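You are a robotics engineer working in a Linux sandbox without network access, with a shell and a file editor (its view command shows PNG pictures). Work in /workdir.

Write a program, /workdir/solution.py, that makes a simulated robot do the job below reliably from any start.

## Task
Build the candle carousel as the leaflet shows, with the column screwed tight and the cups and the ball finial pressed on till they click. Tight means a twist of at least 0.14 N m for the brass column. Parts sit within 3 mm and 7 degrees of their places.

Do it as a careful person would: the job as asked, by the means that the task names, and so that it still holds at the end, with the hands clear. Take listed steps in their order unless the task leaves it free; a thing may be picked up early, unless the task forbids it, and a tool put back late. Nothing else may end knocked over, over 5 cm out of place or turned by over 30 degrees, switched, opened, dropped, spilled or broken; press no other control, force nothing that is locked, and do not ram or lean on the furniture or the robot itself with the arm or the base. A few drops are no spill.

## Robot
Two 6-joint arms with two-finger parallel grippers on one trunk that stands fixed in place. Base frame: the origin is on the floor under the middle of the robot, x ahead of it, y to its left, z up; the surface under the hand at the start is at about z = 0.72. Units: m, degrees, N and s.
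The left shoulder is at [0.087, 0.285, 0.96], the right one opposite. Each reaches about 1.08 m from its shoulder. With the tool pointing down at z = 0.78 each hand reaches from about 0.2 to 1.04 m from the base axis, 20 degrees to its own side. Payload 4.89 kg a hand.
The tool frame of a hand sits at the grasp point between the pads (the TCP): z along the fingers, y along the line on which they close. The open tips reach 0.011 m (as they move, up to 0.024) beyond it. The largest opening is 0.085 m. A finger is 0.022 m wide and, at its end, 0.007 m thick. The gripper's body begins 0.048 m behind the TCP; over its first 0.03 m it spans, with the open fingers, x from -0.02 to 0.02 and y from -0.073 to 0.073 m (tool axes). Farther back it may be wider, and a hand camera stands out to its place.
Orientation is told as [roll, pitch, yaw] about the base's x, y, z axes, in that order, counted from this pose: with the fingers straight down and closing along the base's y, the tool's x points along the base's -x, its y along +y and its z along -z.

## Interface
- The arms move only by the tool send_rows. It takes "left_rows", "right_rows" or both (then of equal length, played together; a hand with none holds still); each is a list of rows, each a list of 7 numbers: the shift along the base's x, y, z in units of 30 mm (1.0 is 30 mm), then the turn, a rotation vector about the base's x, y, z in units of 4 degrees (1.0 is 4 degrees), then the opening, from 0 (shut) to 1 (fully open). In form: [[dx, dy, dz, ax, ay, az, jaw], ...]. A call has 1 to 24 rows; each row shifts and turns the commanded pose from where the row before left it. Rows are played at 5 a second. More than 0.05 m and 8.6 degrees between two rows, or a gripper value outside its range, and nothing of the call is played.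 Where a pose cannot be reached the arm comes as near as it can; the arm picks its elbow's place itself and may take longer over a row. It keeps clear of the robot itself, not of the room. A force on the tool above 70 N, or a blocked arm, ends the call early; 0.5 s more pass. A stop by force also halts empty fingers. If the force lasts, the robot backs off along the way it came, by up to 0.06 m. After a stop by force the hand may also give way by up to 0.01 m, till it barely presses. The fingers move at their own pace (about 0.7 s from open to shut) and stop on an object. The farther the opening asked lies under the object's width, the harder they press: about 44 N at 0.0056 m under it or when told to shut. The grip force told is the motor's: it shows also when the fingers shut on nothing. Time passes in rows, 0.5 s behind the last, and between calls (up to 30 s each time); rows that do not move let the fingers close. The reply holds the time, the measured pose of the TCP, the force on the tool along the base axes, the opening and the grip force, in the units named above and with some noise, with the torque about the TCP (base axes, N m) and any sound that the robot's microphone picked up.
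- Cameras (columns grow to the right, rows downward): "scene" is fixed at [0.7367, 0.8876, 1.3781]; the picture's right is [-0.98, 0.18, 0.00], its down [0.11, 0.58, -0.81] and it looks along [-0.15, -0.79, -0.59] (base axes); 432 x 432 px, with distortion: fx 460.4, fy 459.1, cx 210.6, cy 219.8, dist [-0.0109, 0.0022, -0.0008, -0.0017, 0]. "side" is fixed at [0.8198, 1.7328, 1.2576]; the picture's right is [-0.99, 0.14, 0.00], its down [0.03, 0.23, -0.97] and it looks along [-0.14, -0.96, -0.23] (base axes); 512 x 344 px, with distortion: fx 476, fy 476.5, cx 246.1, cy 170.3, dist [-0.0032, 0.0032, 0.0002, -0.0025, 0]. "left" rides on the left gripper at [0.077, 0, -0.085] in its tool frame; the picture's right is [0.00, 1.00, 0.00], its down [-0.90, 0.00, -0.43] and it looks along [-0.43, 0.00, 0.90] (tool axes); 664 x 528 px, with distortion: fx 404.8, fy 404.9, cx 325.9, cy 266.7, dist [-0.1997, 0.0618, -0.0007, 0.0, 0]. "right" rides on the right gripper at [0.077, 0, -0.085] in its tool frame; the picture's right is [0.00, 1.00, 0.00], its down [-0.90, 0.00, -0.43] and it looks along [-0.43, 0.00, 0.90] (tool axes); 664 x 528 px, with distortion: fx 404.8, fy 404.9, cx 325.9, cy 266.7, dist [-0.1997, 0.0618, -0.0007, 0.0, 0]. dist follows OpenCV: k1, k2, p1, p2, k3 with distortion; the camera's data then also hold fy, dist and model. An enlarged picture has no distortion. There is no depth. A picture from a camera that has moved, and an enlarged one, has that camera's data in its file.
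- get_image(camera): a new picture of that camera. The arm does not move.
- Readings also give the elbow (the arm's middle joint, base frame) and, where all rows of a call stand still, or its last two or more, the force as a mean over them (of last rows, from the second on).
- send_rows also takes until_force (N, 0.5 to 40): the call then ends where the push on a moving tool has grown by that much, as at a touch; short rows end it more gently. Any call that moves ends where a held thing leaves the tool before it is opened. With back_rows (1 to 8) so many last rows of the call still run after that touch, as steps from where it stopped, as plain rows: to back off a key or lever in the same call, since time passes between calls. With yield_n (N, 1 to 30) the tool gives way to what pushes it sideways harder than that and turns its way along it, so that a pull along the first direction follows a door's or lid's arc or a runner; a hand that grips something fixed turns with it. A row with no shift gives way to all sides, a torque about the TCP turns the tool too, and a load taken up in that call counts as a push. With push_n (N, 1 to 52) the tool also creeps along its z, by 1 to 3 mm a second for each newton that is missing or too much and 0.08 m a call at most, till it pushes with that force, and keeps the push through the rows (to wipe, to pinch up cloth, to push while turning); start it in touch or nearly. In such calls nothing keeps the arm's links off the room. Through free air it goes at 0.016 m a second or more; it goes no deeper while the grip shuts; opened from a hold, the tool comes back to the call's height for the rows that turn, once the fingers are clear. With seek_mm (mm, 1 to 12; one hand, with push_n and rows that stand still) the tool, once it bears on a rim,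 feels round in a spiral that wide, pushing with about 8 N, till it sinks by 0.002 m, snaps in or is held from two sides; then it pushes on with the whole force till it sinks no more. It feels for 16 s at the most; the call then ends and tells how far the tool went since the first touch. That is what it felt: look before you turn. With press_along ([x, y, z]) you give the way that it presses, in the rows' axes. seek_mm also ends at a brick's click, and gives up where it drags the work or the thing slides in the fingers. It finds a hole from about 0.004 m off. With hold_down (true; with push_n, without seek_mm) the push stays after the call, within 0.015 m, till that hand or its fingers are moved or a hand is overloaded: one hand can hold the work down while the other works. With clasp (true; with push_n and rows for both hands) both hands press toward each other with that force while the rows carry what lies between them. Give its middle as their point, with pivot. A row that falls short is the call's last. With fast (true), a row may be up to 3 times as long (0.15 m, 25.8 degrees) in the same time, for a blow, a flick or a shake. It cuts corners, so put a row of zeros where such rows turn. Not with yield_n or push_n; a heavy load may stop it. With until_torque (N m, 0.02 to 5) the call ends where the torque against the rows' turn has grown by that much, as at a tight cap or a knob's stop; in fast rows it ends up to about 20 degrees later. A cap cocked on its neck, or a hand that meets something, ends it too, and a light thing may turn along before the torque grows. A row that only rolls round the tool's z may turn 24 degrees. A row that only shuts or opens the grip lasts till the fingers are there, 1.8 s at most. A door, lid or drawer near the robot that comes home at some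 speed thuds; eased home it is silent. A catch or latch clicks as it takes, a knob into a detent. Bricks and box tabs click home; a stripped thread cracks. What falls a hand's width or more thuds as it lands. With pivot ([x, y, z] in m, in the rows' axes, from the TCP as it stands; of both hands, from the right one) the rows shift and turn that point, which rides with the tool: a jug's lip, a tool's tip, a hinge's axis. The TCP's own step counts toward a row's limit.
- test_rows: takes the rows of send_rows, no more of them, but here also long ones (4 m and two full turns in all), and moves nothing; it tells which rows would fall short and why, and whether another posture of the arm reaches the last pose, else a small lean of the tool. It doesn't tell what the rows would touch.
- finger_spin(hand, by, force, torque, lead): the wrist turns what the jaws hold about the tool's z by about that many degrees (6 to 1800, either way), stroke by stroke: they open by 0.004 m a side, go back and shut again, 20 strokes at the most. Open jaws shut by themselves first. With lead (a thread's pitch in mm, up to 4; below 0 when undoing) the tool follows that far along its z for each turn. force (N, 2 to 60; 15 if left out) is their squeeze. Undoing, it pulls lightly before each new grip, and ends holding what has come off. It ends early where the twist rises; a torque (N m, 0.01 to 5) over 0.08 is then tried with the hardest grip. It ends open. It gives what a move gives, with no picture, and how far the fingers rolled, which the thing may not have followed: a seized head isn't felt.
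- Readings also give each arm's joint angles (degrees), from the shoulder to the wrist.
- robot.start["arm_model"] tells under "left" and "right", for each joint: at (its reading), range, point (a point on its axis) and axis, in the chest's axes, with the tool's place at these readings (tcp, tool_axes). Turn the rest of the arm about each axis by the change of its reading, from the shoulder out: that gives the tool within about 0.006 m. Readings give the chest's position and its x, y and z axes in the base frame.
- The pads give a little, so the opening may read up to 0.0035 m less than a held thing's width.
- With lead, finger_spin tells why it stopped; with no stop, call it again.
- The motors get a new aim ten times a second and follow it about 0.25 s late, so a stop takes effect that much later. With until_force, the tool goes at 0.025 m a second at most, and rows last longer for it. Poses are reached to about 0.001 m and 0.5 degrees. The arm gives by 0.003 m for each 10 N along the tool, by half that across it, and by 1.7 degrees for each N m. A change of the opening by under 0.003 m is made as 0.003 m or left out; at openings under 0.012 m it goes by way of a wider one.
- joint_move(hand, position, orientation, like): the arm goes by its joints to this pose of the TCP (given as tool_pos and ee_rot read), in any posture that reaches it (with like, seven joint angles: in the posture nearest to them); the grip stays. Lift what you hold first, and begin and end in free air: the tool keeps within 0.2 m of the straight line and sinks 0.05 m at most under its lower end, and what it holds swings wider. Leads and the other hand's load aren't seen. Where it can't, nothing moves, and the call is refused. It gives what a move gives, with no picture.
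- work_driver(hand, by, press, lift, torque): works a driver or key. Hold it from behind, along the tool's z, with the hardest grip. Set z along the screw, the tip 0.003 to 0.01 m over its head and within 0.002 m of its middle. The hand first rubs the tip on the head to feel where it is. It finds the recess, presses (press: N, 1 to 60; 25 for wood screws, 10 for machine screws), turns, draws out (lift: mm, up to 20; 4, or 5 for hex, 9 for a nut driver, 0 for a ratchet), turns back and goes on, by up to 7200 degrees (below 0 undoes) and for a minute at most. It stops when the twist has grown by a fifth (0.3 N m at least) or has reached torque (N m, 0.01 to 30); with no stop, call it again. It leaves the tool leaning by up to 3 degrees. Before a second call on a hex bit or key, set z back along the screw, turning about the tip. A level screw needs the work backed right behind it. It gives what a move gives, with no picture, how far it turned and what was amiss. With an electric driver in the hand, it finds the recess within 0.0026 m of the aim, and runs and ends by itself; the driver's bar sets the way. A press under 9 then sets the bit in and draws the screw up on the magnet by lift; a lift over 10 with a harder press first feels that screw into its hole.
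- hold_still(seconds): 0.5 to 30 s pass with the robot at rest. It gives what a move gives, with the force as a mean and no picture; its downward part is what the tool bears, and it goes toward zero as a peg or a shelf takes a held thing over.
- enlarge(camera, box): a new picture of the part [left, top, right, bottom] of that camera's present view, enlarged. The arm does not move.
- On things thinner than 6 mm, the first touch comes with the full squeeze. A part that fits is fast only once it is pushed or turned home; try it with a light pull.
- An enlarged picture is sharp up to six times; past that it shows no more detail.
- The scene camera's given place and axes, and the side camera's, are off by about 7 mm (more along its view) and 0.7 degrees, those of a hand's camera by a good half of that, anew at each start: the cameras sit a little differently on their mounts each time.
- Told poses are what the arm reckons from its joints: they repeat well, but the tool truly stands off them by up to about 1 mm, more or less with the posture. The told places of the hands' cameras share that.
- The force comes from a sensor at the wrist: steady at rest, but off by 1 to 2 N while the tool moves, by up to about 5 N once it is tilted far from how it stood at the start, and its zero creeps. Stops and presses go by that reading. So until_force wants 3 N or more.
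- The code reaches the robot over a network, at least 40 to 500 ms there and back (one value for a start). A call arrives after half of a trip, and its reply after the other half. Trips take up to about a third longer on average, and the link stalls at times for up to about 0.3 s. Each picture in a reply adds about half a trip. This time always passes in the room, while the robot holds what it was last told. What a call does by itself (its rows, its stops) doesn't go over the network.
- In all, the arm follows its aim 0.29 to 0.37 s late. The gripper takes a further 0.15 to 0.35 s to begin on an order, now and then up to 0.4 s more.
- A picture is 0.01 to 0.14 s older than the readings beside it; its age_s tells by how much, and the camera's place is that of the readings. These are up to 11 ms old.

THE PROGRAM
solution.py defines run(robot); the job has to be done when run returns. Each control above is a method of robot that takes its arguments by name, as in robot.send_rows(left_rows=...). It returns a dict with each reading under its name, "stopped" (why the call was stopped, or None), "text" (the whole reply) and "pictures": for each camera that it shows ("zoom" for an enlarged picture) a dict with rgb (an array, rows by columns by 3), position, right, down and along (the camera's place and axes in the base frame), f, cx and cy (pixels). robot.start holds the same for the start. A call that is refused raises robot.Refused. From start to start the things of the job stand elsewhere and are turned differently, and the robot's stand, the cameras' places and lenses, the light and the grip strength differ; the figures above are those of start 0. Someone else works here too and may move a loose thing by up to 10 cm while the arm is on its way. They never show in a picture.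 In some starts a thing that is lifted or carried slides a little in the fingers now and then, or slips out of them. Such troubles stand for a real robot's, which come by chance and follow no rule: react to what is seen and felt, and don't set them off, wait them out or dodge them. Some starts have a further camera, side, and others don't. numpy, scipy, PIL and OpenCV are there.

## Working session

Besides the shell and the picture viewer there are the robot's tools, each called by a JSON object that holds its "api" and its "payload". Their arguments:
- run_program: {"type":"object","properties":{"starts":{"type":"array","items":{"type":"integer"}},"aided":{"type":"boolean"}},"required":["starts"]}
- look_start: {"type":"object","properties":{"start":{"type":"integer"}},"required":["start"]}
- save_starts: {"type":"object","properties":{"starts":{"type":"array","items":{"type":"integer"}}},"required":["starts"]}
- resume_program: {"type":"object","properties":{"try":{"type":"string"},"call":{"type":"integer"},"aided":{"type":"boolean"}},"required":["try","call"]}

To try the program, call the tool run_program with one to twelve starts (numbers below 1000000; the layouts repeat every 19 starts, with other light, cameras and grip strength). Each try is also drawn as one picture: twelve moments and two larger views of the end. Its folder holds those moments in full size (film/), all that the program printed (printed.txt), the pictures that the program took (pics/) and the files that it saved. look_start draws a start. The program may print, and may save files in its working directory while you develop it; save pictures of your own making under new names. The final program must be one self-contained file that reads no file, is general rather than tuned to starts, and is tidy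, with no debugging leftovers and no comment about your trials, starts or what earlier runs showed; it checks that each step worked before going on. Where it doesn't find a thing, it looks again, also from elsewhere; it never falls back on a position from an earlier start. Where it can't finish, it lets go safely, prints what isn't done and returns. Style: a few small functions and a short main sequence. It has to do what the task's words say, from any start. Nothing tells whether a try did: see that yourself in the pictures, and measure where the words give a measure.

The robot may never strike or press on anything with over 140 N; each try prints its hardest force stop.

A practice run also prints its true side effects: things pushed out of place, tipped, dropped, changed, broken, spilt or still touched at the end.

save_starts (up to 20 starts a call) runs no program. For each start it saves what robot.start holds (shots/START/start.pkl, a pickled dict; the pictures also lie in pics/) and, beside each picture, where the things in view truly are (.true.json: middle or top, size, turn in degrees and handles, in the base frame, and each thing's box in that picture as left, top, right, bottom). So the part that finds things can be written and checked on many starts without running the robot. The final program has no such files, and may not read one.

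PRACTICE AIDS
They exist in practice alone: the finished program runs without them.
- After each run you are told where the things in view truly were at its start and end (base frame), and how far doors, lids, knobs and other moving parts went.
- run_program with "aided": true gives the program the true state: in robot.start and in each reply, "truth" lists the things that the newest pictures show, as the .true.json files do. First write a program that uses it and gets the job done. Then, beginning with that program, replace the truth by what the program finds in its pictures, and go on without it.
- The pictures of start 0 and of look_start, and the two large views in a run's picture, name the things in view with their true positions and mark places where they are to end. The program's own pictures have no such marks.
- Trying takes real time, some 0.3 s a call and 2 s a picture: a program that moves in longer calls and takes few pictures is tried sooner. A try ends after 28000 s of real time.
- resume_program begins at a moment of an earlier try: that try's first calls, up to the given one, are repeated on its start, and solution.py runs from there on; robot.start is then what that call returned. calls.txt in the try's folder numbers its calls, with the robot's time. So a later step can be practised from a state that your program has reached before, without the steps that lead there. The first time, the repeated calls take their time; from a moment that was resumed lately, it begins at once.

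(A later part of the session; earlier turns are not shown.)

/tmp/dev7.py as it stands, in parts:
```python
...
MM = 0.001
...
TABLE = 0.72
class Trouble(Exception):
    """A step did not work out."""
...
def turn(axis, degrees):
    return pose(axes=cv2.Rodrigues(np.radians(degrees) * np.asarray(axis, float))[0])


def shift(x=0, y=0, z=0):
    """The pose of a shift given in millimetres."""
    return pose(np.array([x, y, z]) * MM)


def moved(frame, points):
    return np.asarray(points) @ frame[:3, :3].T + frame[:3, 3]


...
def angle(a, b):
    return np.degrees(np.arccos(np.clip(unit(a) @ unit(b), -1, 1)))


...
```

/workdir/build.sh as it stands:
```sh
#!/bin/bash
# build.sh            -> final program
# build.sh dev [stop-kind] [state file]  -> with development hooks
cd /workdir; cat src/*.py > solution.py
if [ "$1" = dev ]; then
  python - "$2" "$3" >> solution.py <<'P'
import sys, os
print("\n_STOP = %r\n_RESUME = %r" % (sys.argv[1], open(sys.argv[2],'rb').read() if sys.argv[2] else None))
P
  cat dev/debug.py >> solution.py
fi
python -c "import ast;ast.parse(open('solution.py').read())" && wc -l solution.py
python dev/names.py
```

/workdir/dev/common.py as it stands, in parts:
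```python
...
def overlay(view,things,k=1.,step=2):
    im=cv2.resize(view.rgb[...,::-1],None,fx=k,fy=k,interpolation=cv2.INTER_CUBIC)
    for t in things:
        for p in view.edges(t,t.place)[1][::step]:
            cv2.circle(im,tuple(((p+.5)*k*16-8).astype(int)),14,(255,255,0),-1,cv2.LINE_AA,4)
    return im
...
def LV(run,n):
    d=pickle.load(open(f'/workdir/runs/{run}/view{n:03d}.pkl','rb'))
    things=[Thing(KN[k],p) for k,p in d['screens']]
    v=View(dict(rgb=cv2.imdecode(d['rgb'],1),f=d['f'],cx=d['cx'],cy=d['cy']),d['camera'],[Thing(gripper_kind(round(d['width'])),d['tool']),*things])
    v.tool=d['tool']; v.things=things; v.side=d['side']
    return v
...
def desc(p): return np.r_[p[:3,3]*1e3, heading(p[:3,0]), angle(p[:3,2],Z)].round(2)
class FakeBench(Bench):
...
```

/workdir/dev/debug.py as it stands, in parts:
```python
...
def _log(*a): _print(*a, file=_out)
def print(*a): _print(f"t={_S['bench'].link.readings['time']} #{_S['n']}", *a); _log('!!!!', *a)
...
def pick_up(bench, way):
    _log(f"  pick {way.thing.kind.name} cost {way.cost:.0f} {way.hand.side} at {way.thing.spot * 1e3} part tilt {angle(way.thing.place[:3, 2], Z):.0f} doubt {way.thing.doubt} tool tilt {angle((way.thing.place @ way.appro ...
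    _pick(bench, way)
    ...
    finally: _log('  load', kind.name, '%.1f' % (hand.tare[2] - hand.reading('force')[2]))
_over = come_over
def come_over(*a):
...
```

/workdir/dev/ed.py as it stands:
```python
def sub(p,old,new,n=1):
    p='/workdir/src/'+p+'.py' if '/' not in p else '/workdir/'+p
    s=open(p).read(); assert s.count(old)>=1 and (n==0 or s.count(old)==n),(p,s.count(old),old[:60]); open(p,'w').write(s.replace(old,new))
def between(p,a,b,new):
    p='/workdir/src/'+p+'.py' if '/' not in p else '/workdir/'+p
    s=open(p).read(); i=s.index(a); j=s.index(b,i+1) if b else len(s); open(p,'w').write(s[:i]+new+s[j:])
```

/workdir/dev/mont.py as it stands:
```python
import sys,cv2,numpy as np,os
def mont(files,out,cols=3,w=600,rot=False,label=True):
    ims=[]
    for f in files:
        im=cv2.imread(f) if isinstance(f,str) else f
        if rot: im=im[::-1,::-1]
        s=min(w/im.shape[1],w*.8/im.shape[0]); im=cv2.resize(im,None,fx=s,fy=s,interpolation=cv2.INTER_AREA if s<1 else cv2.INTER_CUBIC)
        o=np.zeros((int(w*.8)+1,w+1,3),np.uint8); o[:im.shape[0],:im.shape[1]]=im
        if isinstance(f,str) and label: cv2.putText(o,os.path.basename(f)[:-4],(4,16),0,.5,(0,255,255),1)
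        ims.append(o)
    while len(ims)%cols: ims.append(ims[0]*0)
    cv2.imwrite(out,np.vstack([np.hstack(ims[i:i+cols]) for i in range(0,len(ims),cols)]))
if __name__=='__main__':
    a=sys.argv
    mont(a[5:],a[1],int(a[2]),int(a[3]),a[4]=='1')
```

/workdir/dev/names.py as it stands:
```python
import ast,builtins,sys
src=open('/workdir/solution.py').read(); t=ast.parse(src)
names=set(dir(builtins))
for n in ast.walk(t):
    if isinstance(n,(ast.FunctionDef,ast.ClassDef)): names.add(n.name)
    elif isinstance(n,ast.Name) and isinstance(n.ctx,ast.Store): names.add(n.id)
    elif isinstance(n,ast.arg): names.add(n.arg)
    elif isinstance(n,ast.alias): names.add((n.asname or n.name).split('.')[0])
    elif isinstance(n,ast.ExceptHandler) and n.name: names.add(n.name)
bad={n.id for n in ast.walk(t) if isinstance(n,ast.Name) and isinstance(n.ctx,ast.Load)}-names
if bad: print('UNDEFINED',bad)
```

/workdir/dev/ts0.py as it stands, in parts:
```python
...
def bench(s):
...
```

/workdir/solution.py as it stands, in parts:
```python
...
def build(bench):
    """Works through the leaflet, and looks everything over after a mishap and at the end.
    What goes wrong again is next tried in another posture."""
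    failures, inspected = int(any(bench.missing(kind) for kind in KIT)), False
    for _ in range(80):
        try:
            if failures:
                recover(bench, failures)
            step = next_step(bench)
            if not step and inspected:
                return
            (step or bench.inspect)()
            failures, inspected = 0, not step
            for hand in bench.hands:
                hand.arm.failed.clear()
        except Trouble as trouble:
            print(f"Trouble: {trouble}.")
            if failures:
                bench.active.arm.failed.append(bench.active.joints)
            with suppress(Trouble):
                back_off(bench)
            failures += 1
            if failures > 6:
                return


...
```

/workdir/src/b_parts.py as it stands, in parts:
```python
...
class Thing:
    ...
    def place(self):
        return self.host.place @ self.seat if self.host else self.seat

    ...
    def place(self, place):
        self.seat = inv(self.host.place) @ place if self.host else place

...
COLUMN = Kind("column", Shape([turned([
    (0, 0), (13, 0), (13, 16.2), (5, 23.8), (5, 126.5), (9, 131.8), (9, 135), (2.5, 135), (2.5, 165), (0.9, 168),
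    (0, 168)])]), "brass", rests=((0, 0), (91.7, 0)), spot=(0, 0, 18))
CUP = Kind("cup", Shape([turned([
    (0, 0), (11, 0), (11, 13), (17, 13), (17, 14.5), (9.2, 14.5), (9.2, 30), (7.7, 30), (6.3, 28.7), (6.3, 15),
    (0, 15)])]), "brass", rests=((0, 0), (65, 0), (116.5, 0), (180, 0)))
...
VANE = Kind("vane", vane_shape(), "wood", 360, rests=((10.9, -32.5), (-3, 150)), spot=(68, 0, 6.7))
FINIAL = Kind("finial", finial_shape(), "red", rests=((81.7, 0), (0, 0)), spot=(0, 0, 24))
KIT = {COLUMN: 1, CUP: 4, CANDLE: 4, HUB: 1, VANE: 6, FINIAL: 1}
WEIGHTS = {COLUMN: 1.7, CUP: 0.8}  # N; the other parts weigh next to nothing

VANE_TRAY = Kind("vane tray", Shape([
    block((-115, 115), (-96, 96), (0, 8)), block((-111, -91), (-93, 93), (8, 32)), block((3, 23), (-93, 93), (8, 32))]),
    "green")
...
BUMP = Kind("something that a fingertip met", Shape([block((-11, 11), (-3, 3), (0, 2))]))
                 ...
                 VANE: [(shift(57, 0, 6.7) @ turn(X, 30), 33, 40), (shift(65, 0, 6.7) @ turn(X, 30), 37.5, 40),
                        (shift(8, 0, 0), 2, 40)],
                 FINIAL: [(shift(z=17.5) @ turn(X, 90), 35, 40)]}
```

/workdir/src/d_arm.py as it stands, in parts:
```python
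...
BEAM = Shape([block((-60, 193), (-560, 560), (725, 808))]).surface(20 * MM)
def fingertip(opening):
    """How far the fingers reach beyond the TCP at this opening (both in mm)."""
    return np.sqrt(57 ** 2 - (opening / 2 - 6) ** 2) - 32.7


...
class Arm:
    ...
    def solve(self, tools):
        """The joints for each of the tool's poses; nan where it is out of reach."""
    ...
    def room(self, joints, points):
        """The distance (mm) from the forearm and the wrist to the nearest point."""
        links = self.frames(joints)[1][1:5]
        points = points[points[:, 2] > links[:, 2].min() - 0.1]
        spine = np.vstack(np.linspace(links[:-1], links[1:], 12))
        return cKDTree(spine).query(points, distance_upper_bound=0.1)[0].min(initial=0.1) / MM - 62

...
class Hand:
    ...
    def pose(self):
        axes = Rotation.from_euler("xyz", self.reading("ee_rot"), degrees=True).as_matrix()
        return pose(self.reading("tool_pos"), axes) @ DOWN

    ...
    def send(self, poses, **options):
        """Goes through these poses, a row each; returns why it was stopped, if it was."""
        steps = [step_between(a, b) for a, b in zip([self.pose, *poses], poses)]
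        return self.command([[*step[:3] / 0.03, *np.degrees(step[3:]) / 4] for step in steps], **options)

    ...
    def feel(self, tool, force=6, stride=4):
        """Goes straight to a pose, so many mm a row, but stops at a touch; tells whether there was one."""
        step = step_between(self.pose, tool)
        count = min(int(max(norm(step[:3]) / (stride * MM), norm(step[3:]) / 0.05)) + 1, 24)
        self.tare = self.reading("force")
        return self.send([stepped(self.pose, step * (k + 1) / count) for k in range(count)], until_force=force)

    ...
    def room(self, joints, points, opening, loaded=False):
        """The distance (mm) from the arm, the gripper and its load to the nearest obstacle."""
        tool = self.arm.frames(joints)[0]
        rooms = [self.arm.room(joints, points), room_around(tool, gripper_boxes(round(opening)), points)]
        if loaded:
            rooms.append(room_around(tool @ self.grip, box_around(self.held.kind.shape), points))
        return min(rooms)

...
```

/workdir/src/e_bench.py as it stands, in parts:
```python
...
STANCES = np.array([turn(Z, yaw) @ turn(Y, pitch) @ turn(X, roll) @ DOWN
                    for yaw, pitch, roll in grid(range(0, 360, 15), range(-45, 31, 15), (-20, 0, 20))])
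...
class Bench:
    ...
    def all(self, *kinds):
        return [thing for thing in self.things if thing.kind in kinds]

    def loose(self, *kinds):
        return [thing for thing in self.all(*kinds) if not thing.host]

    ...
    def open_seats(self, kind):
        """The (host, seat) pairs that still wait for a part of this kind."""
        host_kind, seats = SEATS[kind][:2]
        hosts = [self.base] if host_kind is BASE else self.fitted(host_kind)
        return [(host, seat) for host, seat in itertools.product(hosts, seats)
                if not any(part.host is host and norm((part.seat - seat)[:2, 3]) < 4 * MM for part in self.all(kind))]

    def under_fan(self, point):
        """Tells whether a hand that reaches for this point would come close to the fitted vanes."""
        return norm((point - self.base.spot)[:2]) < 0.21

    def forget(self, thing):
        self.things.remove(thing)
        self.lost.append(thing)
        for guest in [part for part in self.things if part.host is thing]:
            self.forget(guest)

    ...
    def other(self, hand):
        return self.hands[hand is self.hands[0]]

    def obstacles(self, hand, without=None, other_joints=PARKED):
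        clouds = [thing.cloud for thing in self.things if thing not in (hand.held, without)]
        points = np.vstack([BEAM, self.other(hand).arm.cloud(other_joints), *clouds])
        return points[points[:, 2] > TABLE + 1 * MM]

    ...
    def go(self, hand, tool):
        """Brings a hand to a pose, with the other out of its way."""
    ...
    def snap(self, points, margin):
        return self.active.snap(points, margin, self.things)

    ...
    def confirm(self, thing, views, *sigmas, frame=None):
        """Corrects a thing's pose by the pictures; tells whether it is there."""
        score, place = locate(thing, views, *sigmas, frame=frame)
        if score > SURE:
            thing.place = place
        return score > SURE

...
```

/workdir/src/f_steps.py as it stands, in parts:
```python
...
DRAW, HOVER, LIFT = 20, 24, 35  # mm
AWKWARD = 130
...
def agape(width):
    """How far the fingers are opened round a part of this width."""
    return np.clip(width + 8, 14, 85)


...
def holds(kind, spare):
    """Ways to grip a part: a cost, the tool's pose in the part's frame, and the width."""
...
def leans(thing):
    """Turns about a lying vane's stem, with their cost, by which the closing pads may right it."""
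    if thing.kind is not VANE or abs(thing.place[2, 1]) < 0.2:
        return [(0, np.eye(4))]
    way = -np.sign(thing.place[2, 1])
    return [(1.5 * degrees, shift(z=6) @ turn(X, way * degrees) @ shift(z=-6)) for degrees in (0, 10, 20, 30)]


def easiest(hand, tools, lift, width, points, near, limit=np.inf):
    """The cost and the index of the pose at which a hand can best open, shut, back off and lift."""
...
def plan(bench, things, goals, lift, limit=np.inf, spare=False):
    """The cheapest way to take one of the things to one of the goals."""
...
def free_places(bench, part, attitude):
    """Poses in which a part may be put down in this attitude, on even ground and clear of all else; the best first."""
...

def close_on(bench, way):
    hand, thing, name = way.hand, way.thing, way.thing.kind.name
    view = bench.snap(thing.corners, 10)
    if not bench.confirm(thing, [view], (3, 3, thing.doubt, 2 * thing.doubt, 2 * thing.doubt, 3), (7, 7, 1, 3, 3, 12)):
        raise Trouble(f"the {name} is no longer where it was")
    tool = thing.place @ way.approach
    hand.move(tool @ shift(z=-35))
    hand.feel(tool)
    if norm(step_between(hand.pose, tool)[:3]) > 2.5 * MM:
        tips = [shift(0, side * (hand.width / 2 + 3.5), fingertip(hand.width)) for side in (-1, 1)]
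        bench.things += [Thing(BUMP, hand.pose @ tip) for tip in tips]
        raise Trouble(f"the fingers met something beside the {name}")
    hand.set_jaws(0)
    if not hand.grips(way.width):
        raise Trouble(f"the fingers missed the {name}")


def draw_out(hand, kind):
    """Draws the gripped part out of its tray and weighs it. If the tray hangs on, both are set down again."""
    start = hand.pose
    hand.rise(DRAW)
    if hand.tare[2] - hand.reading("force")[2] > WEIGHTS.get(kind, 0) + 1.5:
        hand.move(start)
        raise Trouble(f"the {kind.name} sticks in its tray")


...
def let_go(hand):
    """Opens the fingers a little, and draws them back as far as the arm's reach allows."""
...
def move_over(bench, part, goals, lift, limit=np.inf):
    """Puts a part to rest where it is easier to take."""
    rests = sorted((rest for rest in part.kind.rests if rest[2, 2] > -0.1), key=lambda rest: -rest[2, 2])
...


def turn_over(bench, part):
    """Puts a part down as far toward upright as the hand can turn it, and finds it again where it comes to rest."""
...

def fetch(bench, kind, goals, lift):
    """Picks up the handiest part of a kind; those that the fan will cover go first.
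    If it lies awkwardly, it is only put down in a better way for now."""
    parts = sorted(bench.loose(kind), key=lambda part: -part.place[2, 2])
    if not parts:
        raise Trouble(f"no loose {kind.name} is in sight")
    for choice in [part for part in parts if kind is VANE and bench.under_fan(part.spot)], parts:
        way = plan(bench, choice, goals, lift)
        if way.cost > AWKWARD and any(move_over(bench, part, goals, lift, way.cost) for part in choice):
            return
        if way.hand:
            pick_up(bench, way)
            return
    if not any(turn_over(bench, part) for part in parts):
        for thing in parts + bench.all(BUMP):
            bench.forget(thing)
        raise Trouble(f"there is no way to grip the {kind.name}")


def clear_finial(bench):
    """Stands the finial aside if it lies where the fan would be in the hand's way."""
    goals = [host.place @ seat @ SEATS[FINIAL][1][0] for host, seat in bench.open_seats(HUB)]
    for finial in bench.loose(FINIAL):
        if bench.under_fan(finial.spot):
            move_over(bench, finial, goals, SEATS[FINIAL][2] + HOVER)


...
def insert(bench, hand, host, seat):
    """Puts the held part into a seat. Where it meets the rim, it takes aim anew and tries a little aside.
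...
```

```bash
cd /workdir && cat > dev/q161.py <<'E'
import sys,time; sys.path.insert(0,'dev')
from common import *
run='050_start161'
b=FakeBench(run,563)
ims=[cv2.resize(overlay(LV(run,n),b.loose(VANE)),(420,334),interpolation=cv2.INTER_AREA) for n in (142,148,150)]
cv2.imwrite('v/a.png',np.hstack(ims))
goals=[h.place@s for h,s in b.open_seats(VANE)]
for part in b.loose(VANE):
    print('part',desc(part.place),'in tray',moved(inv(b.all(VANE_TRAY)[0].place),[part.place[:3,3],part.spot])*1e3)
    for hand in b.hands:
        pts=b.obstacles(hand,part); ok=[]
        for (lc,lean),(hc,hold,w) in itertools.product(leans(part),holds(VANE,True)):
            if lc and w>2: continue
            c,k=easiest(hand,(part.place@lean@hold)[None],LIFT,w,pts,hand.joints)
            if k is not None: ok.append((round(lc+hc+c),round(lc/1.5),w,round(angle(hold[:3,2],-Z)),round(angle((part.place@lean@hold)[:3,2],-Z))))
        print(' ',hand.side,len(ok),sorted(ok)[:6])
    for pitch in (30,55,70,90,115): print('  places',pitch,[len(free_places(b,part,turn(Y,w)@turn(X,-30))) for w in (pitch,-pitch)],end='')
    print()
print(len(holds(VANE,True)), sorted({(w,round(angle(h[:3,2],-Z))) for _,h,w in holds(VANE,True)}))
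E
OMP_NUM_THREADS=1 python dev/q161.py
```

```text
part [ 551.03 -200.83  742.26 -155.14  149.31] in tray [[121.869  32.237  22.254]
 [ 95.517 -29.802  11.046]]
  left 0 []
  right 0 []
  places 30 [20, 21]  places 55 [21, 21]  places 70 [21, 21]  places 90 [21, 21]  places 115 [21, 21]
part [382.48 -81.09 743.02  19.04 149.45] in tray [[-81.973  -2.325  23.021]
 [-49.495  56.721  11.72 ]]
  left 0 []
  right 0 []
  places 30 [20, 21]  places 55 [21, 21]  places 70 [21, 21]  places 90 [21, 21]  places 115 [21, 21]
793 [(2, 0), (2, 10), (2, 20), (2, 30), (2, 40), (2, 50), (2, 60), (2, 70), (2, 80), (2, 90), (2, 100), (2, 110), (2, 120), (2, 130), (2, 140), (2, 150), (2, 160), (2, 170), (2, 180), (33, 30), (33, 31), (33, 36), (33, 41), (33, 48), (33, 56), (33, 64), (33, 73), (33, 81), (33, 90), (33, 99), (33, 107), (33, 116), (33, 124), (33, 132), (33, 139), (33, 144), (33, 149), (33, 150), (37.5, 30), (37.5, 31), (37.5, 36), (37.5, 144), (37.5, 149), (37.5, 150)]
```

View /workdir/v/a.png

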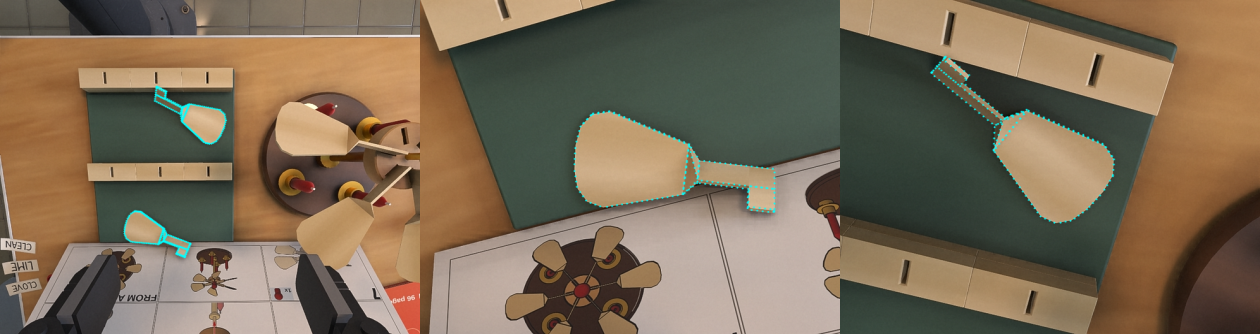

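```bash
cd /workdir && cat > dev/q161b.py <<'E'
import sys,time,collections; sys.path.insert(0,'dev')
from common import *
run='050_start161'
b=FakeBench(run,int(sys.argv[1]))
for part in [p for p in b.loose(VANE) if p.place[2,2]<0]:
    print('part',desc(part.place)); out=[]
    for hand in b.hands:
        clouds={t.kind.name+str(i):t.cloud for i,t in enumerate(b.things) if t is not part}; clouds['beam']=BEAM
        for (lc,lean),(hc,hold,w) in itertools.product(leans(part),holds(VANE,True)):
            tool=part.place@lean@hold
            if (lc and w>2) or angle(tool[:3,2],-Z)>60: continue
            ways=np.array([tool,tool@shift(z=-30),tool@shift(z=-60),shift(z=35)@tool]); J=hand.arm.solve(ways)
            if not np.isfinite(J).all(): out.append((-99,hand.side,'ik',w,round(lc/1.5))); continue
            r=min((min(hand.room(j,c[c[:,2]>TABLE+.001],agape(w)) for j in J[:1]),n) for n,c in clouds.items())
            tip=moved(tool,(0,0,fingertip(w)*MM))
            out.append((round(r[0],1),hand.side,r[1],w,round(lc/1.5),round(angle(tool[:3,2],-Z)),round(tip[2]*1e3-720,1)))
    print(collections.Counter((o[2],o[3],o[4]) for o in out).most_common(14))
    for o in sorted(out,reverse=True)[:5]: print('   ',o)
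E
OMP_NUM_THREADS=1 python dev/q161b.py 563
```

```text
part [ 551.03 -200.83  742.26 -155.14  149.31]
[(('leaflet18', 2, 0), 303), (('ik', 2, 10), 278), (('leaflet18', 2, 10), 278), (('ik', 2, 0), 237), (('ik', 2, 20), 232), (('leaflet18', 2, 20), 232), (('leaflet18', 33, 0), 37), (('leaflet18', 37.5, 0), 20), (('base0', 2, 0), 16), (('base0', 33, 0), 4), (('ik', 33, 0), 4), (('vane1', 33, 0), 2), (('vane15', 33, 0), 1)]
    (np.float64(0.0), 'right', 'leaflet18', 37.5, 0, 25, np.float64(12.3))
    (np.float64(0.0), 'right', 'leaflet18', 37.5, 0, 25, np.float64(10.5))
    (np.float64(0.0), 'right', 'leaflet18', 37.5, 0, 15, np.float64(10.7))
    (np.float64(0.0), 'right', 'leaflet18', 37.5, 0, 15, np.float64(8.7))
    (np.float64(0.0), 'right', 'leaflet18', 37.5, 0, 15, np.float64(6.0))
part [382.48 -81.09 743.02  19.04 149.45]
[(('vane tray16', 2, 0), 245), (('vane tray16', 2, 10), 188), (('base0', 2, 0), 176), (('base0', 2, 20), 176), (('base0', 2, 10), 173), (('vane tray16', 2, 20), 125), (('beam', 2, 20), 113), (('beam', 2, 10), 97), (('beam', 2, 0), 76), (('ik', 2, 10), 75), (('ik', 2, 0), 75), (('vane2', 2, 0), 34), (('ik', 2, 20), 29), (('base0', 2, 30), 28)]
    (np.float64(1.2), 'left', 'vane tray16', 37.5, 0, 5, np.float64(9.7))
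    (np.float64(0.1), 'left', 'vane tray16', 37.5, 0, 5, np.float64(7.7))
    (np.float64(0.0), 'right', 'vane tray16', 37.5, 0, 15, np.float64(6.7))
    (np.float64(0.0), 'right', 'vane tray16', 37.5, 0, 15, np.float64(4.8))
    (np.float64(0.0), 'right', 'vane tray16', 33, 0, 25, np.float64(6.1))
```

```bash
cd /workdir && PYTHONPATH=dev python - <<'E'
from ed import *
sub('b_parts','WEIGHTS = {COLUMN: 1.7, CUP: 0.8}  # N; the other parts weigh next to nothing\n','WEIGHTS = {COLUMN: 1.8}  # N; the other parts weigh next to nothing\n')
sub('f_steps','WEIGHTS.get(kind, 0) + 1.5:','WEIGHTS.get(kind, 0) + 2.2:')
sub('b_parts','(shift(8, 0, 0), 2, 40)],','(shift(8, 0, 0), 2, 40), (shift(25, 0, 1), 2, 40)],')
sub('f_steps','''def close_on(bench, way):
    hand, thing, name = way.hand, way.thing, way.thing.kind.name
    view = bench.snap(thing.corners, 10)
    if not bench.confirm(thing, [view], (3, 3, thing.doubt, 2 * thing.doubt, 2 * thing.doubt, 3), (7, 7, 1, 3, 3, 12)):
        raise Trouble(f"the {name} is no longer where it was")
    tool = thing.place @ way.approach
''','''def take_aim(bench, part):
    """Has a last, close look at a loose part before the fingers go for it."""
    view = bench.snap(part.corners, 10)
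    if not bench.confirm(part, [view], (3, 3, part.doubt, 2 * part.doubt, 2 * part.doubt, 3), (7, 7, 1, 3, 3, 12)):
        raise Trouble(f"the {part.kind.name} is no longer where it was")


def close_on(bench, way):
    hand, name = way.hand, way.thing.kind.name
    take_aim(bench, way.thing)
    tool = way.thing.place @ way.approach
''')
between('f_steps','def fetch(','def clear_finial(','''def ways_out(bench, part):
    """The shifts that take a part best away from the things around it."""
    cloud, others = part.cloud, np.vstack([other.cloud for other in bench.things if other is not part])
    tree = cKDTree(others[others[:, 2] > cloud[:, 2].min() + 4 * MM])
    ways = [moved(turn(Z, yaw), 25 * MM * X) for yaw in range(0, 360, 20)]
    return sorted(ways, key=lambda way: -sum(tree.query(cloud + share * way)[0].min() for share in (0.3, 0.6, 1)))[:5]


def drag(bench, part):
    """Draws a part toward free ground with the shut fingertips on top of it; tells if a hand could get there."""
    def top():
        return max(part.cloud, key=lambda point: point[2] - norm((point - part.spot)[:2]))

    for way, hand in itertools.product(ways_out(bench, part), bench.hands):
        stances, points = shift(z=4) @ STANCES @ shift(z=-fingertip(0)), bench.obstacles(hand, part)
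        _, k = easiest(hand, pose(top()) @ stances, 10, 0, np.vstack([points, points - way]), hand.joints)
        if k is not None:
            hand.opening = 0
            bench.go(hand, pose(top()) @ stances[k] @ shift(z=-60))
            take_aim(bench, part)
            if hand.feel(pose(top()) @ stances[k], 4) or hand.feel(shift(z=-10) @ hand.pose, 4, 2):
                hand.send([pose(share * way) @ hand.pose for share in np.linspace(0, 1, 15)], push_n=5,
                          press_along=[0, 0, -1])
            let_go(hand)
            return True
    return False


def fetch(bench, kind, goals, lift):
    """Picks up the handiest part of a kind; those that the fan will cover go first.
    If it lies awkwardly, it is only brought to lie better for now."""
    parts = sorted(bench.loose(kind), key=lambda part: -part.place[2, 2])
    if not parts:
        raise Trouble(f"no loose {kind.name} is in sight")
    for choice in [part for part in parts if kind is VANE and bench.under_fan(part.spot)], parts:
        way = plan(bench, choice, goals, lift)
        if way.cost > AWKWARD and any(move_over(bench, part, goals, lift, way.cost) for part in choice):
            return
        if way.hand:
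            pick_up(bench, way)
            return
        if any(turn_over(bench, part) for part in choice):
            return
    with suppress(Trouble):
        any(drag(bench, part) for part in parts)
    for thing in parts + bench.all(BUMP):
        bench.forget(thing)
    raise Trouble(f"there was no way to grip the {kind.name} where it lay")


''')
sub('dev/debug.py','_over = come_over','''_drag = drag
def drag(bench, part):
    _log('  drag', part.kind.name, part.spot * 1e3, ways_out(bench, part)[0] * 1e3); done = _drag(bench, part); _log('  dragged', done, angle(bench.active.pose[:3, 2], -Z)); return done
_over = come_over''')
E
cat > dev/q161c.py <<'E'
import sys,time; sys.path.insert(0,'dev')
from common import *
for run,st,kind in (('050_start161',563,VANE),('045_start137',None,FINIAL)):
    b=FakeBench(run,st or [s for s in sorted(glob.glob(f'/workdir/runs/{run}/state*')) if FakeBench(run,s).loose(FINIAL)][-1])
    for part in b.loose(kind):
        top=max(part.cloud, key=lambda point: point[2] - norm((point - part.spot)[:2])); t=time.time()
        print(run,part.spot*1e3,'top',top*1e3,'base',b.base.spot*1e3)
        for way in ways_out(b,part)[:2]:
            for hand in b.hands:
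                st_=shift(z=4) @ STANCES @ shift(z=-fingertip(0)); pts=b.obstacles(hand,part)
                c,k=easiest(hand,pose(top)@st_,10,0,np.vstack([pts,pts-way]),hand.joints)
                print('  ',way*1e3,hand.side,round(c,0),k is not None and round(angle(st_[k][:3,2],-Z)),'%.0fs'%(time.time()-t))
E
OMP_NUM_THREADS=1 python dev/q161c.py; OMP_NUM_THREADS=1 python dev/q161.py | grep "left\|right"; awk 'length>120' src/*.py; ./build.sh dev none runs/050_start161/state0535.pkl
```

```text
050_start161 [ 488.524 -226.049  731.048] top [ 488.755 -228.163  731.939] base [594.001  19.521 737.001]
   [-19.151  16.07    0.   ] left 7.0 0 0s
   [-19.151  16.07    0.   ] right 8.0 0 1s
   [-23.492   8.551   0.   ] left 7.0 0 1s
   [-23.492   8.551   0.   ] right 8.0 0 1s
050_start161 [447.197 -62.321 731.722] top [447.184 -60.196 732.617] base [594.001  19.521 737.001]
   [25.  0.  0.] left 17.0 15 2s
   [25.  0.  0.] right 19.0 15 4s
   [ -4.341 -24.62    0.   ] left 8.0 0 4s
   [ -4.341 -24.62    0.   ] right 8.0 0 4s
045_start137 [773.552 135.7   730.96 ] top [773.6   136.599 741.923] base [680.583 132.319 737.001]
   [23.492 -8.551  0.   ] left 25.0 30 2s
   [23.492 -8.551  0.   ] right inf False 4s
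   [25.  0.  0.] left 25.0 30 6s
   [25.  0.  0.] right inf False 8s
  left 0 []
  right 0 []
  left 0 []
  right 0 []
1961 solution.py
```

```bash
cd /workdir && cat > dev/q161b.py <<'E'
import sys,time,collections; sys.path.insert(0,'dev')
from common import *
b=FakeBench('050_start161',563); part=b.loose(VANE)[1]; hand=b.hands[0]; out=[]
print('y axis z',part.place[2,1],[ (c/1.5, round((part.place@l)[2,1],2)) for c,l in leans(part)])
clouds={t.kind.name+str(i):t.cloud for i,t in enumerate(b.things) if t is not part}; clouds['beam']=BEAM
for (lc,lean),(hc,hold,w) in itertools.product(leans(part),holds(VANE,True)):
    tool=part.place@lean@hold
    if w>2 or angle(tool[:3,2],-Z)>35: continue
    J=hand.arm.solve(np.array([tool,tool@shift(z=-30),tool@shift(z=-60),shift(z=35)@tool]))
    if not np.isfinite(J).all(): continue
    r=min((min(hand.room(j,c[c[:,2]>TABLE+.001],agape(w)) for j in J),n) for n,c in clouds.items())
    out.append((round(float(r[0]),1),r[1],round(lc/1.5),round(angle(tool[:3,2],-Z)),(moved(hold,(0,0,fingertip(w)*MM))*1e3).round().tolist()))
print(len(out),collections.Counter((o[1],o[2]) for o in out))
for o in sorted(out,reverse=True)[:6]: print(o)
E
OMP_NUM_THREADS=1 python dev/q161b.py
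```

```text
y axis z 0.501670011828538 [(0.0, np.float64(0.5)), (10.0, np.float64(0.64)), (20.0, np.float64(0.77)), (30.0, np.float64(0.87))]
156 Counter({('vane tray16', 0): 98, ('base0', 0): 58})
(0.0, 'vane tray16', 0, 33, [26.0, 0.0, 11.0])
(0.0, 'vane tray16', 0, 33, [26.0, 0.0, 4.0])
(0.0, 'vane tray16', 0, 33, [24.0, 0.0, 12.0])
(0.0, 'vane tray16', 0, 33, [24.0, 0.0, 9.0])
(0.0, 'vane tray16', 0, 33, [24.0, 0.0, 6.0])
(0.0, 'vane tray16', 0, 33, [24.0, 0.0, 4.0])
```

```bash
cd /workdir && PYTHONPATH=dev python - <<'E'
from ed import *
sub('f_steps','way = -np.sign(thing.place[2, 1])','way = -np.sign(thing.place[2, 1] * thing.place[2, 2])')
E
OMP_NUM_THREADS=1 python dev/q161.py | grep "left\|right"; ./build.sh dev none runs/050_start161/state0535.pkl
```

```text
  left 12 [(173, 30, 2, 170, 15), (191, 30, 2, 150, 35), (197, 30, 2, 150, 35), (201, 30, 2, 170, 15), (207, 30, 2, 140, 45), (207, 30, 2, 160, 25)]
  right 8 [(175, 30, 2, 170, 15), (203, 30, 2, 170, 15), (208, 30, 2, 150, 35), (213, 30, 2, 150, 35), (216, 30, 2, 160, 25), (225, 30, 2, 160, 25)]
  left 3 [(199, 30, 2, 140, 35), (216, 30, 2, 150, 25), (227, 30, 2, 140, 35)]
  right 3 [(226, 30, 2, 140, 35), (239, 30, 2, 150, 25), (254, 30, 2, 140, 35)]
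1961 solution.py
```

{"api": "resume_program", "payload": {"try": "050_start161", "call": 535}}

```text
start 161: the program ran to its end; ended at 2025 s after 286 calls; force stops 0; side effects: none; picture: runs/051_start161/film.png
truly, at the start (base frame, m): carousel base middle [0.593, 0.018, 0.737], turned 32.0 degrees; chime candle middle [0.911, 0.205, 0.771], turned -135.0 degrees; chime candle middle [0.871, 0.166, 0.771], turned -135.0 degrees; chime candle middle [0.832, 0.126, 0.771], turned -135.0 degrees; chime candle middle [0.792, 0.086, 0.771], turned -135.0 degrees; fan hub middle [0.712, 0.12, 0.737], turned 56.0 degrees; fan vane middle [0.352, -0.262, 0.727], turned -75.0 degrees; fan vane middle [0.402, -0.097, 0.752], turned -45.0 degrees; fan vane middle [0.358, -0.141, 0.752], turned -45.0 degrees; fan vane middle [0.296, -0.151, 0.727], turned 125.0 degrees; fan vane middle [0.481, -0.176, 0.752], turned -45.0 degrees; fan vane middle [0.438, -0.22, 0.752], turned -45.0 degrees; brass column middle [0.801, 0.306, 0.812], turned -135.0 degrees; candle cup middle [0.858, 0.289, 0.743], turned 59.0 degrees; candle cup middle [0.771, 0.254, 0.743], turned -165.0 degrees; candle cup middle [0.783, 0.175, 0.743], turned -135.0 degrees
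truly, at the end (base frame, m): carousel base middle [0.593, 0.019, 0.737], turned 34.0 degrees; chime candle middle [0.538, 0.031, 0.794], turned 154.0 degrees; chime candle middle [0.582, -0.036, 0.794], turned 139.0 degrees; chime candle middle [0.648, 0.008, 0.794], turned 134.0 degrees; chime candle middle [0.605, 0.075, 0.794], turned -117.0 degrees; fan hub middle [0.593, 0.019, 0.884], turned 29.0 degrees; fan vane middle [0.592, -0.038, 0.895], turned -91.0 degrees; fan vane middle [0.544, 0.048, 0.895], turned 150.0 degrees; fan vane middle [0.642, -0.011, 0.895], turned -31.0 degrees; fan vane middle [0.543, -0.009, 0.895], turned -151.0 degrees; fan vane middle [0.595, 0.076, 0.895], turned 89.0 degrees; fan vane middle [0.644, 0.047, 0.895], turned 29.0 degrees; brass column middle [0.593, 0.019, 0.824], turned -153.0 degrees; candle cup middle [0.582, -0.036, 0.755], turned 46.0 degrees; candle cup middle [0.604, 0.075, 0.755], turned 167.0 degrees; candle cup middle [0.649, 0.008, 0.755], turned -147.0 degrees
t=1180.6 #539 Trouble: the fingers met something beside the vane.
t=1450.8 #615 Trouble: the left arm was stopped on its way: stopped in row 6 (left hand): the held thing left the tool; the commanded pose is now the measured one.
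t=1541.8 #643 Trouble: the left arm was stopped on its way: stopped in row 3 (left hand): the held thing left the tool; the commanded pose is now the measured one.
t=1700.3 #694 Trouble: there was no way to grip the vane where it lay.
t=2025.2 #821 The carousel is built.
```

```bash
cd /workdir && grep  "^==\|pick\|!!!!\|drag\|       vane\|push_n': 5}\|left \[" runs/051_start161/log.txt | cut -c1-128 | sed 's/ cpu=.*//'; grep -A6 "  drag vane" runs/051_start161/log.txt | cut -c1-150
```

```text
== vane call 535 t=1157.3
  pick vane cost 245 left at [447.3  -61.9  730.51] part tilt 149 doubt 2 tool tilt 36 hold tilt 140 lean 30
!!!! Trouble: the fingers met something beside the vane.
       vane [ 488.23 -226.01  731.32] tilt 148 2
       vane [445.78 -58.39 730.48] tilt 149 2
== vane call 561 t=1262.4
  pick vane cost 260 left at [ 488.23 -226.01  731.32] part tilt 148 doubt 2 tool tilt 44 hold tilt 140 lean 30
== vane call 585 t=1343.3
  pick vane cost 240 left at [812.26 168.5  730.71] part tilt 149 doubt 2 tool tilt 56 hold tilt 120 lean 20
== vane call 607 t=1413.3
  pick vane cost 60 left at [777.9  152.44 734.32] part tilt 34 doubt 0.3 tool tilt 32 hold tilt 10 lean 0
!!!! Trouble: the left arm was stopped on its way: stopped in row 6 (left hand): the held thing left the tool; the commanded pos
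       vane [445.78 -58.39 730.48] tilt 149 2
       vane [759.1  145.32 734.33] tilt 34 0.3
== vane call 637 t=1529.1
  pick vane cost 59 left at [759.1  145.32 734.33] part tilt 34 doubt 0.3 tool tilt 34 hold tilt 0 lean 0
!!!! Trouble: the left arm was stopped on its way: stopped in row 3 (left hand): the held thing left the tool; the commanded pos
       vane [445.78 -58.39 730.48] tilt 149 2
       vane [754.17 146.07 734.26] tilt 34 0.3
== vane call 665 t=1616.8
  pick vane cost 78 left at [754.17 146.07 734.26] part tilt 34 doubt 0.3 tool tilt 36 hold tilt 30 lean 0
  inserted, left [-0.22 -0.41  1.31] calls 3
== vane call 686 t=1652.3
  drag vane [445.78 -58.39 730.48] [-12.5  -21.65   0.  ]
    #691 t=1695.4 {'push_n': 5} p=[0.4341, -0.0773, 0.7564] F=[0.9, 2.0, 4.2] Tz=-0.03 w=0.0  
  dragged True 0.2828424252775733
!!!! Trouble: there was no way to grip the vane where it lay.
       vane [435.42 -82.08 730.82] tilt 149 2
== vane call 716 t=1773.8
  pick vane cost 236 left at [435.42 -82.08 730.82] part tilt 149 doubt 2 tool tilt 46 hold tilt 130 lean 30
== vane call 739 t=1842.4
  pick vane cost 70 left at [770.73 241.76 734.3 ] part tilt 34 doubt 0.3 tool tilt 22 hold tilt 10 lean 10
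== vane call 756 t=1892.8
  pick vane cost 100 right at [743.28 219.85 734.34] part tilt 34 doubt 1 tool tilt 22 hold tilt 30 lean 20
  inserted, left [-0.39  0.63 -0.72] calls 7
== finial call 784 t=1945.1
  pick finial cost 117 left at [904.55 353.16 730.98] part tilt 82 doubt 0.3 tool tilt 42 hold tilt 40 lean 0
  inserted, left [-0.01 -0.1   1.2 ] calls 3
== fast finial call 808 t=1993.4
== end call 816 t=2005.0
== end call 820 t=2012.4
!!!! The carousel is built.
  drag vane [445.78 -58.39 730.48] [-12.5  -21.65   0.  ]
   v189 vane a=0.66 d=[-0.11  0.09  0.44] r=[ 0.46  0.1  -0.04] at=[380.9  -77.2  741.74] 0.0s
    #689 t=1690.0 {'until_force': 4} p=[0.4455, -0.0567, 0.7594] F=[0.5, -0.1, 0.5] Tz=0.0 w=0.0  
    #690 t=1691.6 {'until_force': 4} p=[0.4453, -0.0569, 0.7566] F=[0.5, 0.0, 1.3] Tz=0.0 w=0.0  row 5 (left hand): touch
    #691 t=1695.4 {'push_n': 5} p=[0.4341, -0.0773, 0.7564] F=[0.9, 2.0, 4.2] Tz=-0.03 w=0.0  
  dragged True 0.2828424252775733
!!!! Trouble: there was no way to grip the vane where it lay.
```

```bash
cd /workdir && grep "^== finial\|!!!! Tr" runs/045_start137/log.txt | cut -c1-80 | tail -14 | head -8; S=$(grep -B1 "no way to grip the finial" runs/045_start137/log.txt | grep -m1 "^== finial" | awk '{print $4}'); echo $S; ./build.sh dev none runs/045_start137/state0$S.pkl
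```

```text
!!!! Trouble: the hub is no longer where it was.
!!!! Trouble: the left arm was stopped on its way: stopped in row 9 (left hand):
!!!! Trouble: the left arm was stopped on its way: stopped in row 5 (left hand):
== finial call 599 t=1222.2 cpu=224
!!!! Trouble: the left arm was stopped on its way: stopped in row 14 (left hand)
== finial call 630 t=1318.8 cpu=256
!!!! Trouble: there is no way to grip the finial.
== finial call 652 t=1418.2 cpu=343
630
1961 solution.py
```

{"api": "resume_program", "payload": {"try": "045_start137", "call": 630}}

```text
start 137: the program ran to its end; ended at 2154 s after 228 calls; force stops 0; side effects: none; picture: runs/052_start137/film.png
truly, at the start (base frame, m): carousel base middle [0.681, 0.132, 0.737], turned -137.0 degrees; chime candle middle [0.981, 0.276, 0.771], turned -135.0 degrees; chime candle middle [0.942, 0.236, 0.771], turned -135.0 degrees; chime candle middle [0.902, 0.197, 0.771], turned -135.0 degrees; chime candle middle [0.863, 0.157, 0.771], turned -135.0 degrees; fan hub middle [1.01, 0.416, 0.729], turned -57.0 degrees; fan vane middle [0.553, 0.036, 0.731], turned -167.0 degrees; fan vane middle [0.473, -0.028, 0.752], turned -45.0 degrees; fan vane middle [0.429, -0.071, 0.752], turned -45.0 degrees; fan vane middle [0.624, -0.056, 0.731], turned -154.0 degrees; fan vane middle [0.364, -0.111, 0.727], turned 145.0 degrees; fan vane middle [0.454, -0.194, 0.731], turned -136.0 degrees; brass column middle [0.872, 0.377, 0.812], turned -135.0 degrees; candle cup middle [0.933, 0.325, 0.743], turned -135.0 degrees; candle cup middle [0.893, 0.285, 0.743], turned -135.0 degrees; candle cup middle [0.853, 0.245, 0.743], turned -135.0 degrees
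truly, at the end (base frame, m): carousel base middle [0.679, 0.128, 0.737], turned -140.0 degrees; chime candle middle [0.623, 0.133, 0.794], turned -95.0 degrees; chime candle middle [0.675, 0.072, 0.794], turned -111.0 degrees; chime candle middle [0.684, 0.185, 0.794], turned -140.0 degrees; chime candle middle [0.736, 0.124, 0.794], turned -125.0 degrees; fan hub middle [0.679, 0.128, 0.884], turned -34.0 degrees; fan vane middle [0.628, 0.103, 0.895], turned -154.0 degrees; fan vane middle [0.727, 0.096, 0.895], turned -34.0 degrees; fan vane middle [0.683, 0.186, 0.895], turned 86.0 degrees; fan vane middle [0.632, 0.16, 0.895], turned 146.0 degrees; fan vane middle [0.676, 0.071, 0.895], turned -94.0 degrees; fan vane middle [0.731, 0.153, 0.895], turned 25.0 degrees; brass column middle [0.679, 0.128, 0.824], turned -146.0 degrees; candle cup middle [0.623, 0.133, 0.755], turned 174.0 degrees; candle cup middle [0.684, 0.185, 0.755], turned -141.0 degrees; candle cup middle [0.736, 0.123, 0.755], turned -139.0 degrees
t=1370.6 #638 Trouble: there was no way to grip the finial where it lay.
t=1476.4 #665 Trouble: there was no way to grip the finial where it lay.
t=1542.5 #686 Trouble: there was no way to grip the finial where it lay.
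t=1689.2 #712 Trouble: there was no way to grip the finial where it lay.
t=1816.1 #745 Trouble: there was no way to grip the finial where it lay.
t=1949.6 #778 Trouble: there was no way to grip the finial where it lay.
t=2153.7 #858 The carousel is built.
```

```bash
cd /workdir; grep "^==\|pick\|drag\|       finial\|push_n': 5}\|left \[\|until_force': 4.*touch" runs/052_start137/log.txt | cut -c1-125 | sed 's/ cpu=.*//; s/ Tz=.*//'
```

```text
== finial call 630 t=1319.0
  drag finial [773.88 136.07 730.98] [23.49 -8.55  0.  ]
    #635 t=1363.8 {'until_force': 4} p=[0.7851, 0.1441, 0.7615] F=[-0.6, 0.4, 0.0]
    #636 t=1367.7 {'push_n': 5} p=[0.8084, 0.1346, 0.7516] F=[-0.3, -0.1, 0.7]
  dragged True 30.102408583647517
       finial [777.06 131.68 730.98] tilt 82 0.3
== finial call 657 t=1427.0
  drag finial [777.06 131.68 730.98] [23.49 -8.55  0.  ]
    #662 t=1469.6 {'until_force': 4} p=[0.7871, 0.1358, 0.7627] F=[0.2, 0.7, 0.1]
    #663 t=1473.3 {'push_n': 5} p=[0.8102, 0.1272, 0.7548] F=[-0.6, 0.4, -0.4]
  dragged True 24.48157765694257
       finial [781.13 129.   730.98] tilt 82 0.3
== finial call 686 t=1542.5
  drag finial [781.13 129.   730.98] [ 19.15 -16.07   0.  ]
       finial [781.86 129.06 730.96] tilt 82 0.3
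== finial call 711 t=1654.1
  drag finial [781.86 129.06 730.96] [ 19.15 -16.07   0.  ]
       finial [781.89 128.98 730.98] tilt 82 0.3
== finial call 736 t=1761.6
  drag finial [781.89 128.98 730.98] [ 19.15 -16.07   0.  ]
    #741 t=1808.3 {'until_force': 4} p=[0.7913, 0.1339, 0.7629] F=[-0.3, 0.4, 0.3]
    #742 t=1812.1 {'push_n': 5} p=[0.8108, 0.119, 0.7563] F=[1.5, 0.6, 2.5]
  dragged True 24.598821857986152
       finial [785.23 122.48 730.94] tilt 82 0.3
== finial call 769 t=1895.6
  drag finial [785.23 122.48 730.94] [ 19.15 -16.07   0.  ]
    #774 t=1942.0 {'until_force': 4} p=[0.7937, 0.1303, 0.7632] F=[-0.4, 0.5, -0.1]
    #775 t=1945.8 {'push_n': 5} p=[0.8139, 0.1141, 0.7596] F=[0.4, 1.2, 2.7]
  dragged True 24.774309694703803
       finial [790.65 112.36 730.99] tilt 82 0.3
== finial call 803 t=2028.7
  pick finial cost 162 left at [790.65 112.36 730.99] part tilt 82 doubt 0.3 tool tilt 53 hold tilt 30 lean 0
    #820 t=2074.5 {'until_force': 4} p=[0.5008, -0.0149, 0.7667] F=[1.8, -0.1, 3.1]
== finial call 822 t=2077.6
  pick finial cost 19 left at [516.29  -7.14 752.  ] part tilt 0 doubt 1 tool tilt 0 hold tilt 0 lean 0
  inserted, left [ 0.1  -0.13  2.1 ] calls 3
== fast finial call 843 t=2110.9
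== end call 853 t=2123.3
== end call 857 t=2132.4
```

```bash
cd /workdir && PYTHONPATH=dev python - <<'E'
from ed import *
sub('f_steps','''    with suppress(Trouble):
        any(drag(bench, part) for part in parts)
    for thing in parts + bench.all(BUMP):
        bench.forget(thing)
    raise Trouble(f"there was no way to grip the {kind.name} where it lay")
''','''    try:
        dragged = any(drag(bench, part) for part in parts)
    finally:
        for thing in parts + bench.all(BUMP):
            bench.forget(thing)
    raise Trouble(f"there was no way to grip the {kind.name}" + ", so it was drawn aside" * dragged)
''')
sub('f_steps','if failures > 6:','if failures > 9:')
E
awk 'length>120' src/*.py; ./build.sh && cp solution.py bak/v11.py && grep -c "open(\|pickle\|_log\|imwrite\|truth" solution.py
```

```text
1839 solution.py
0
```

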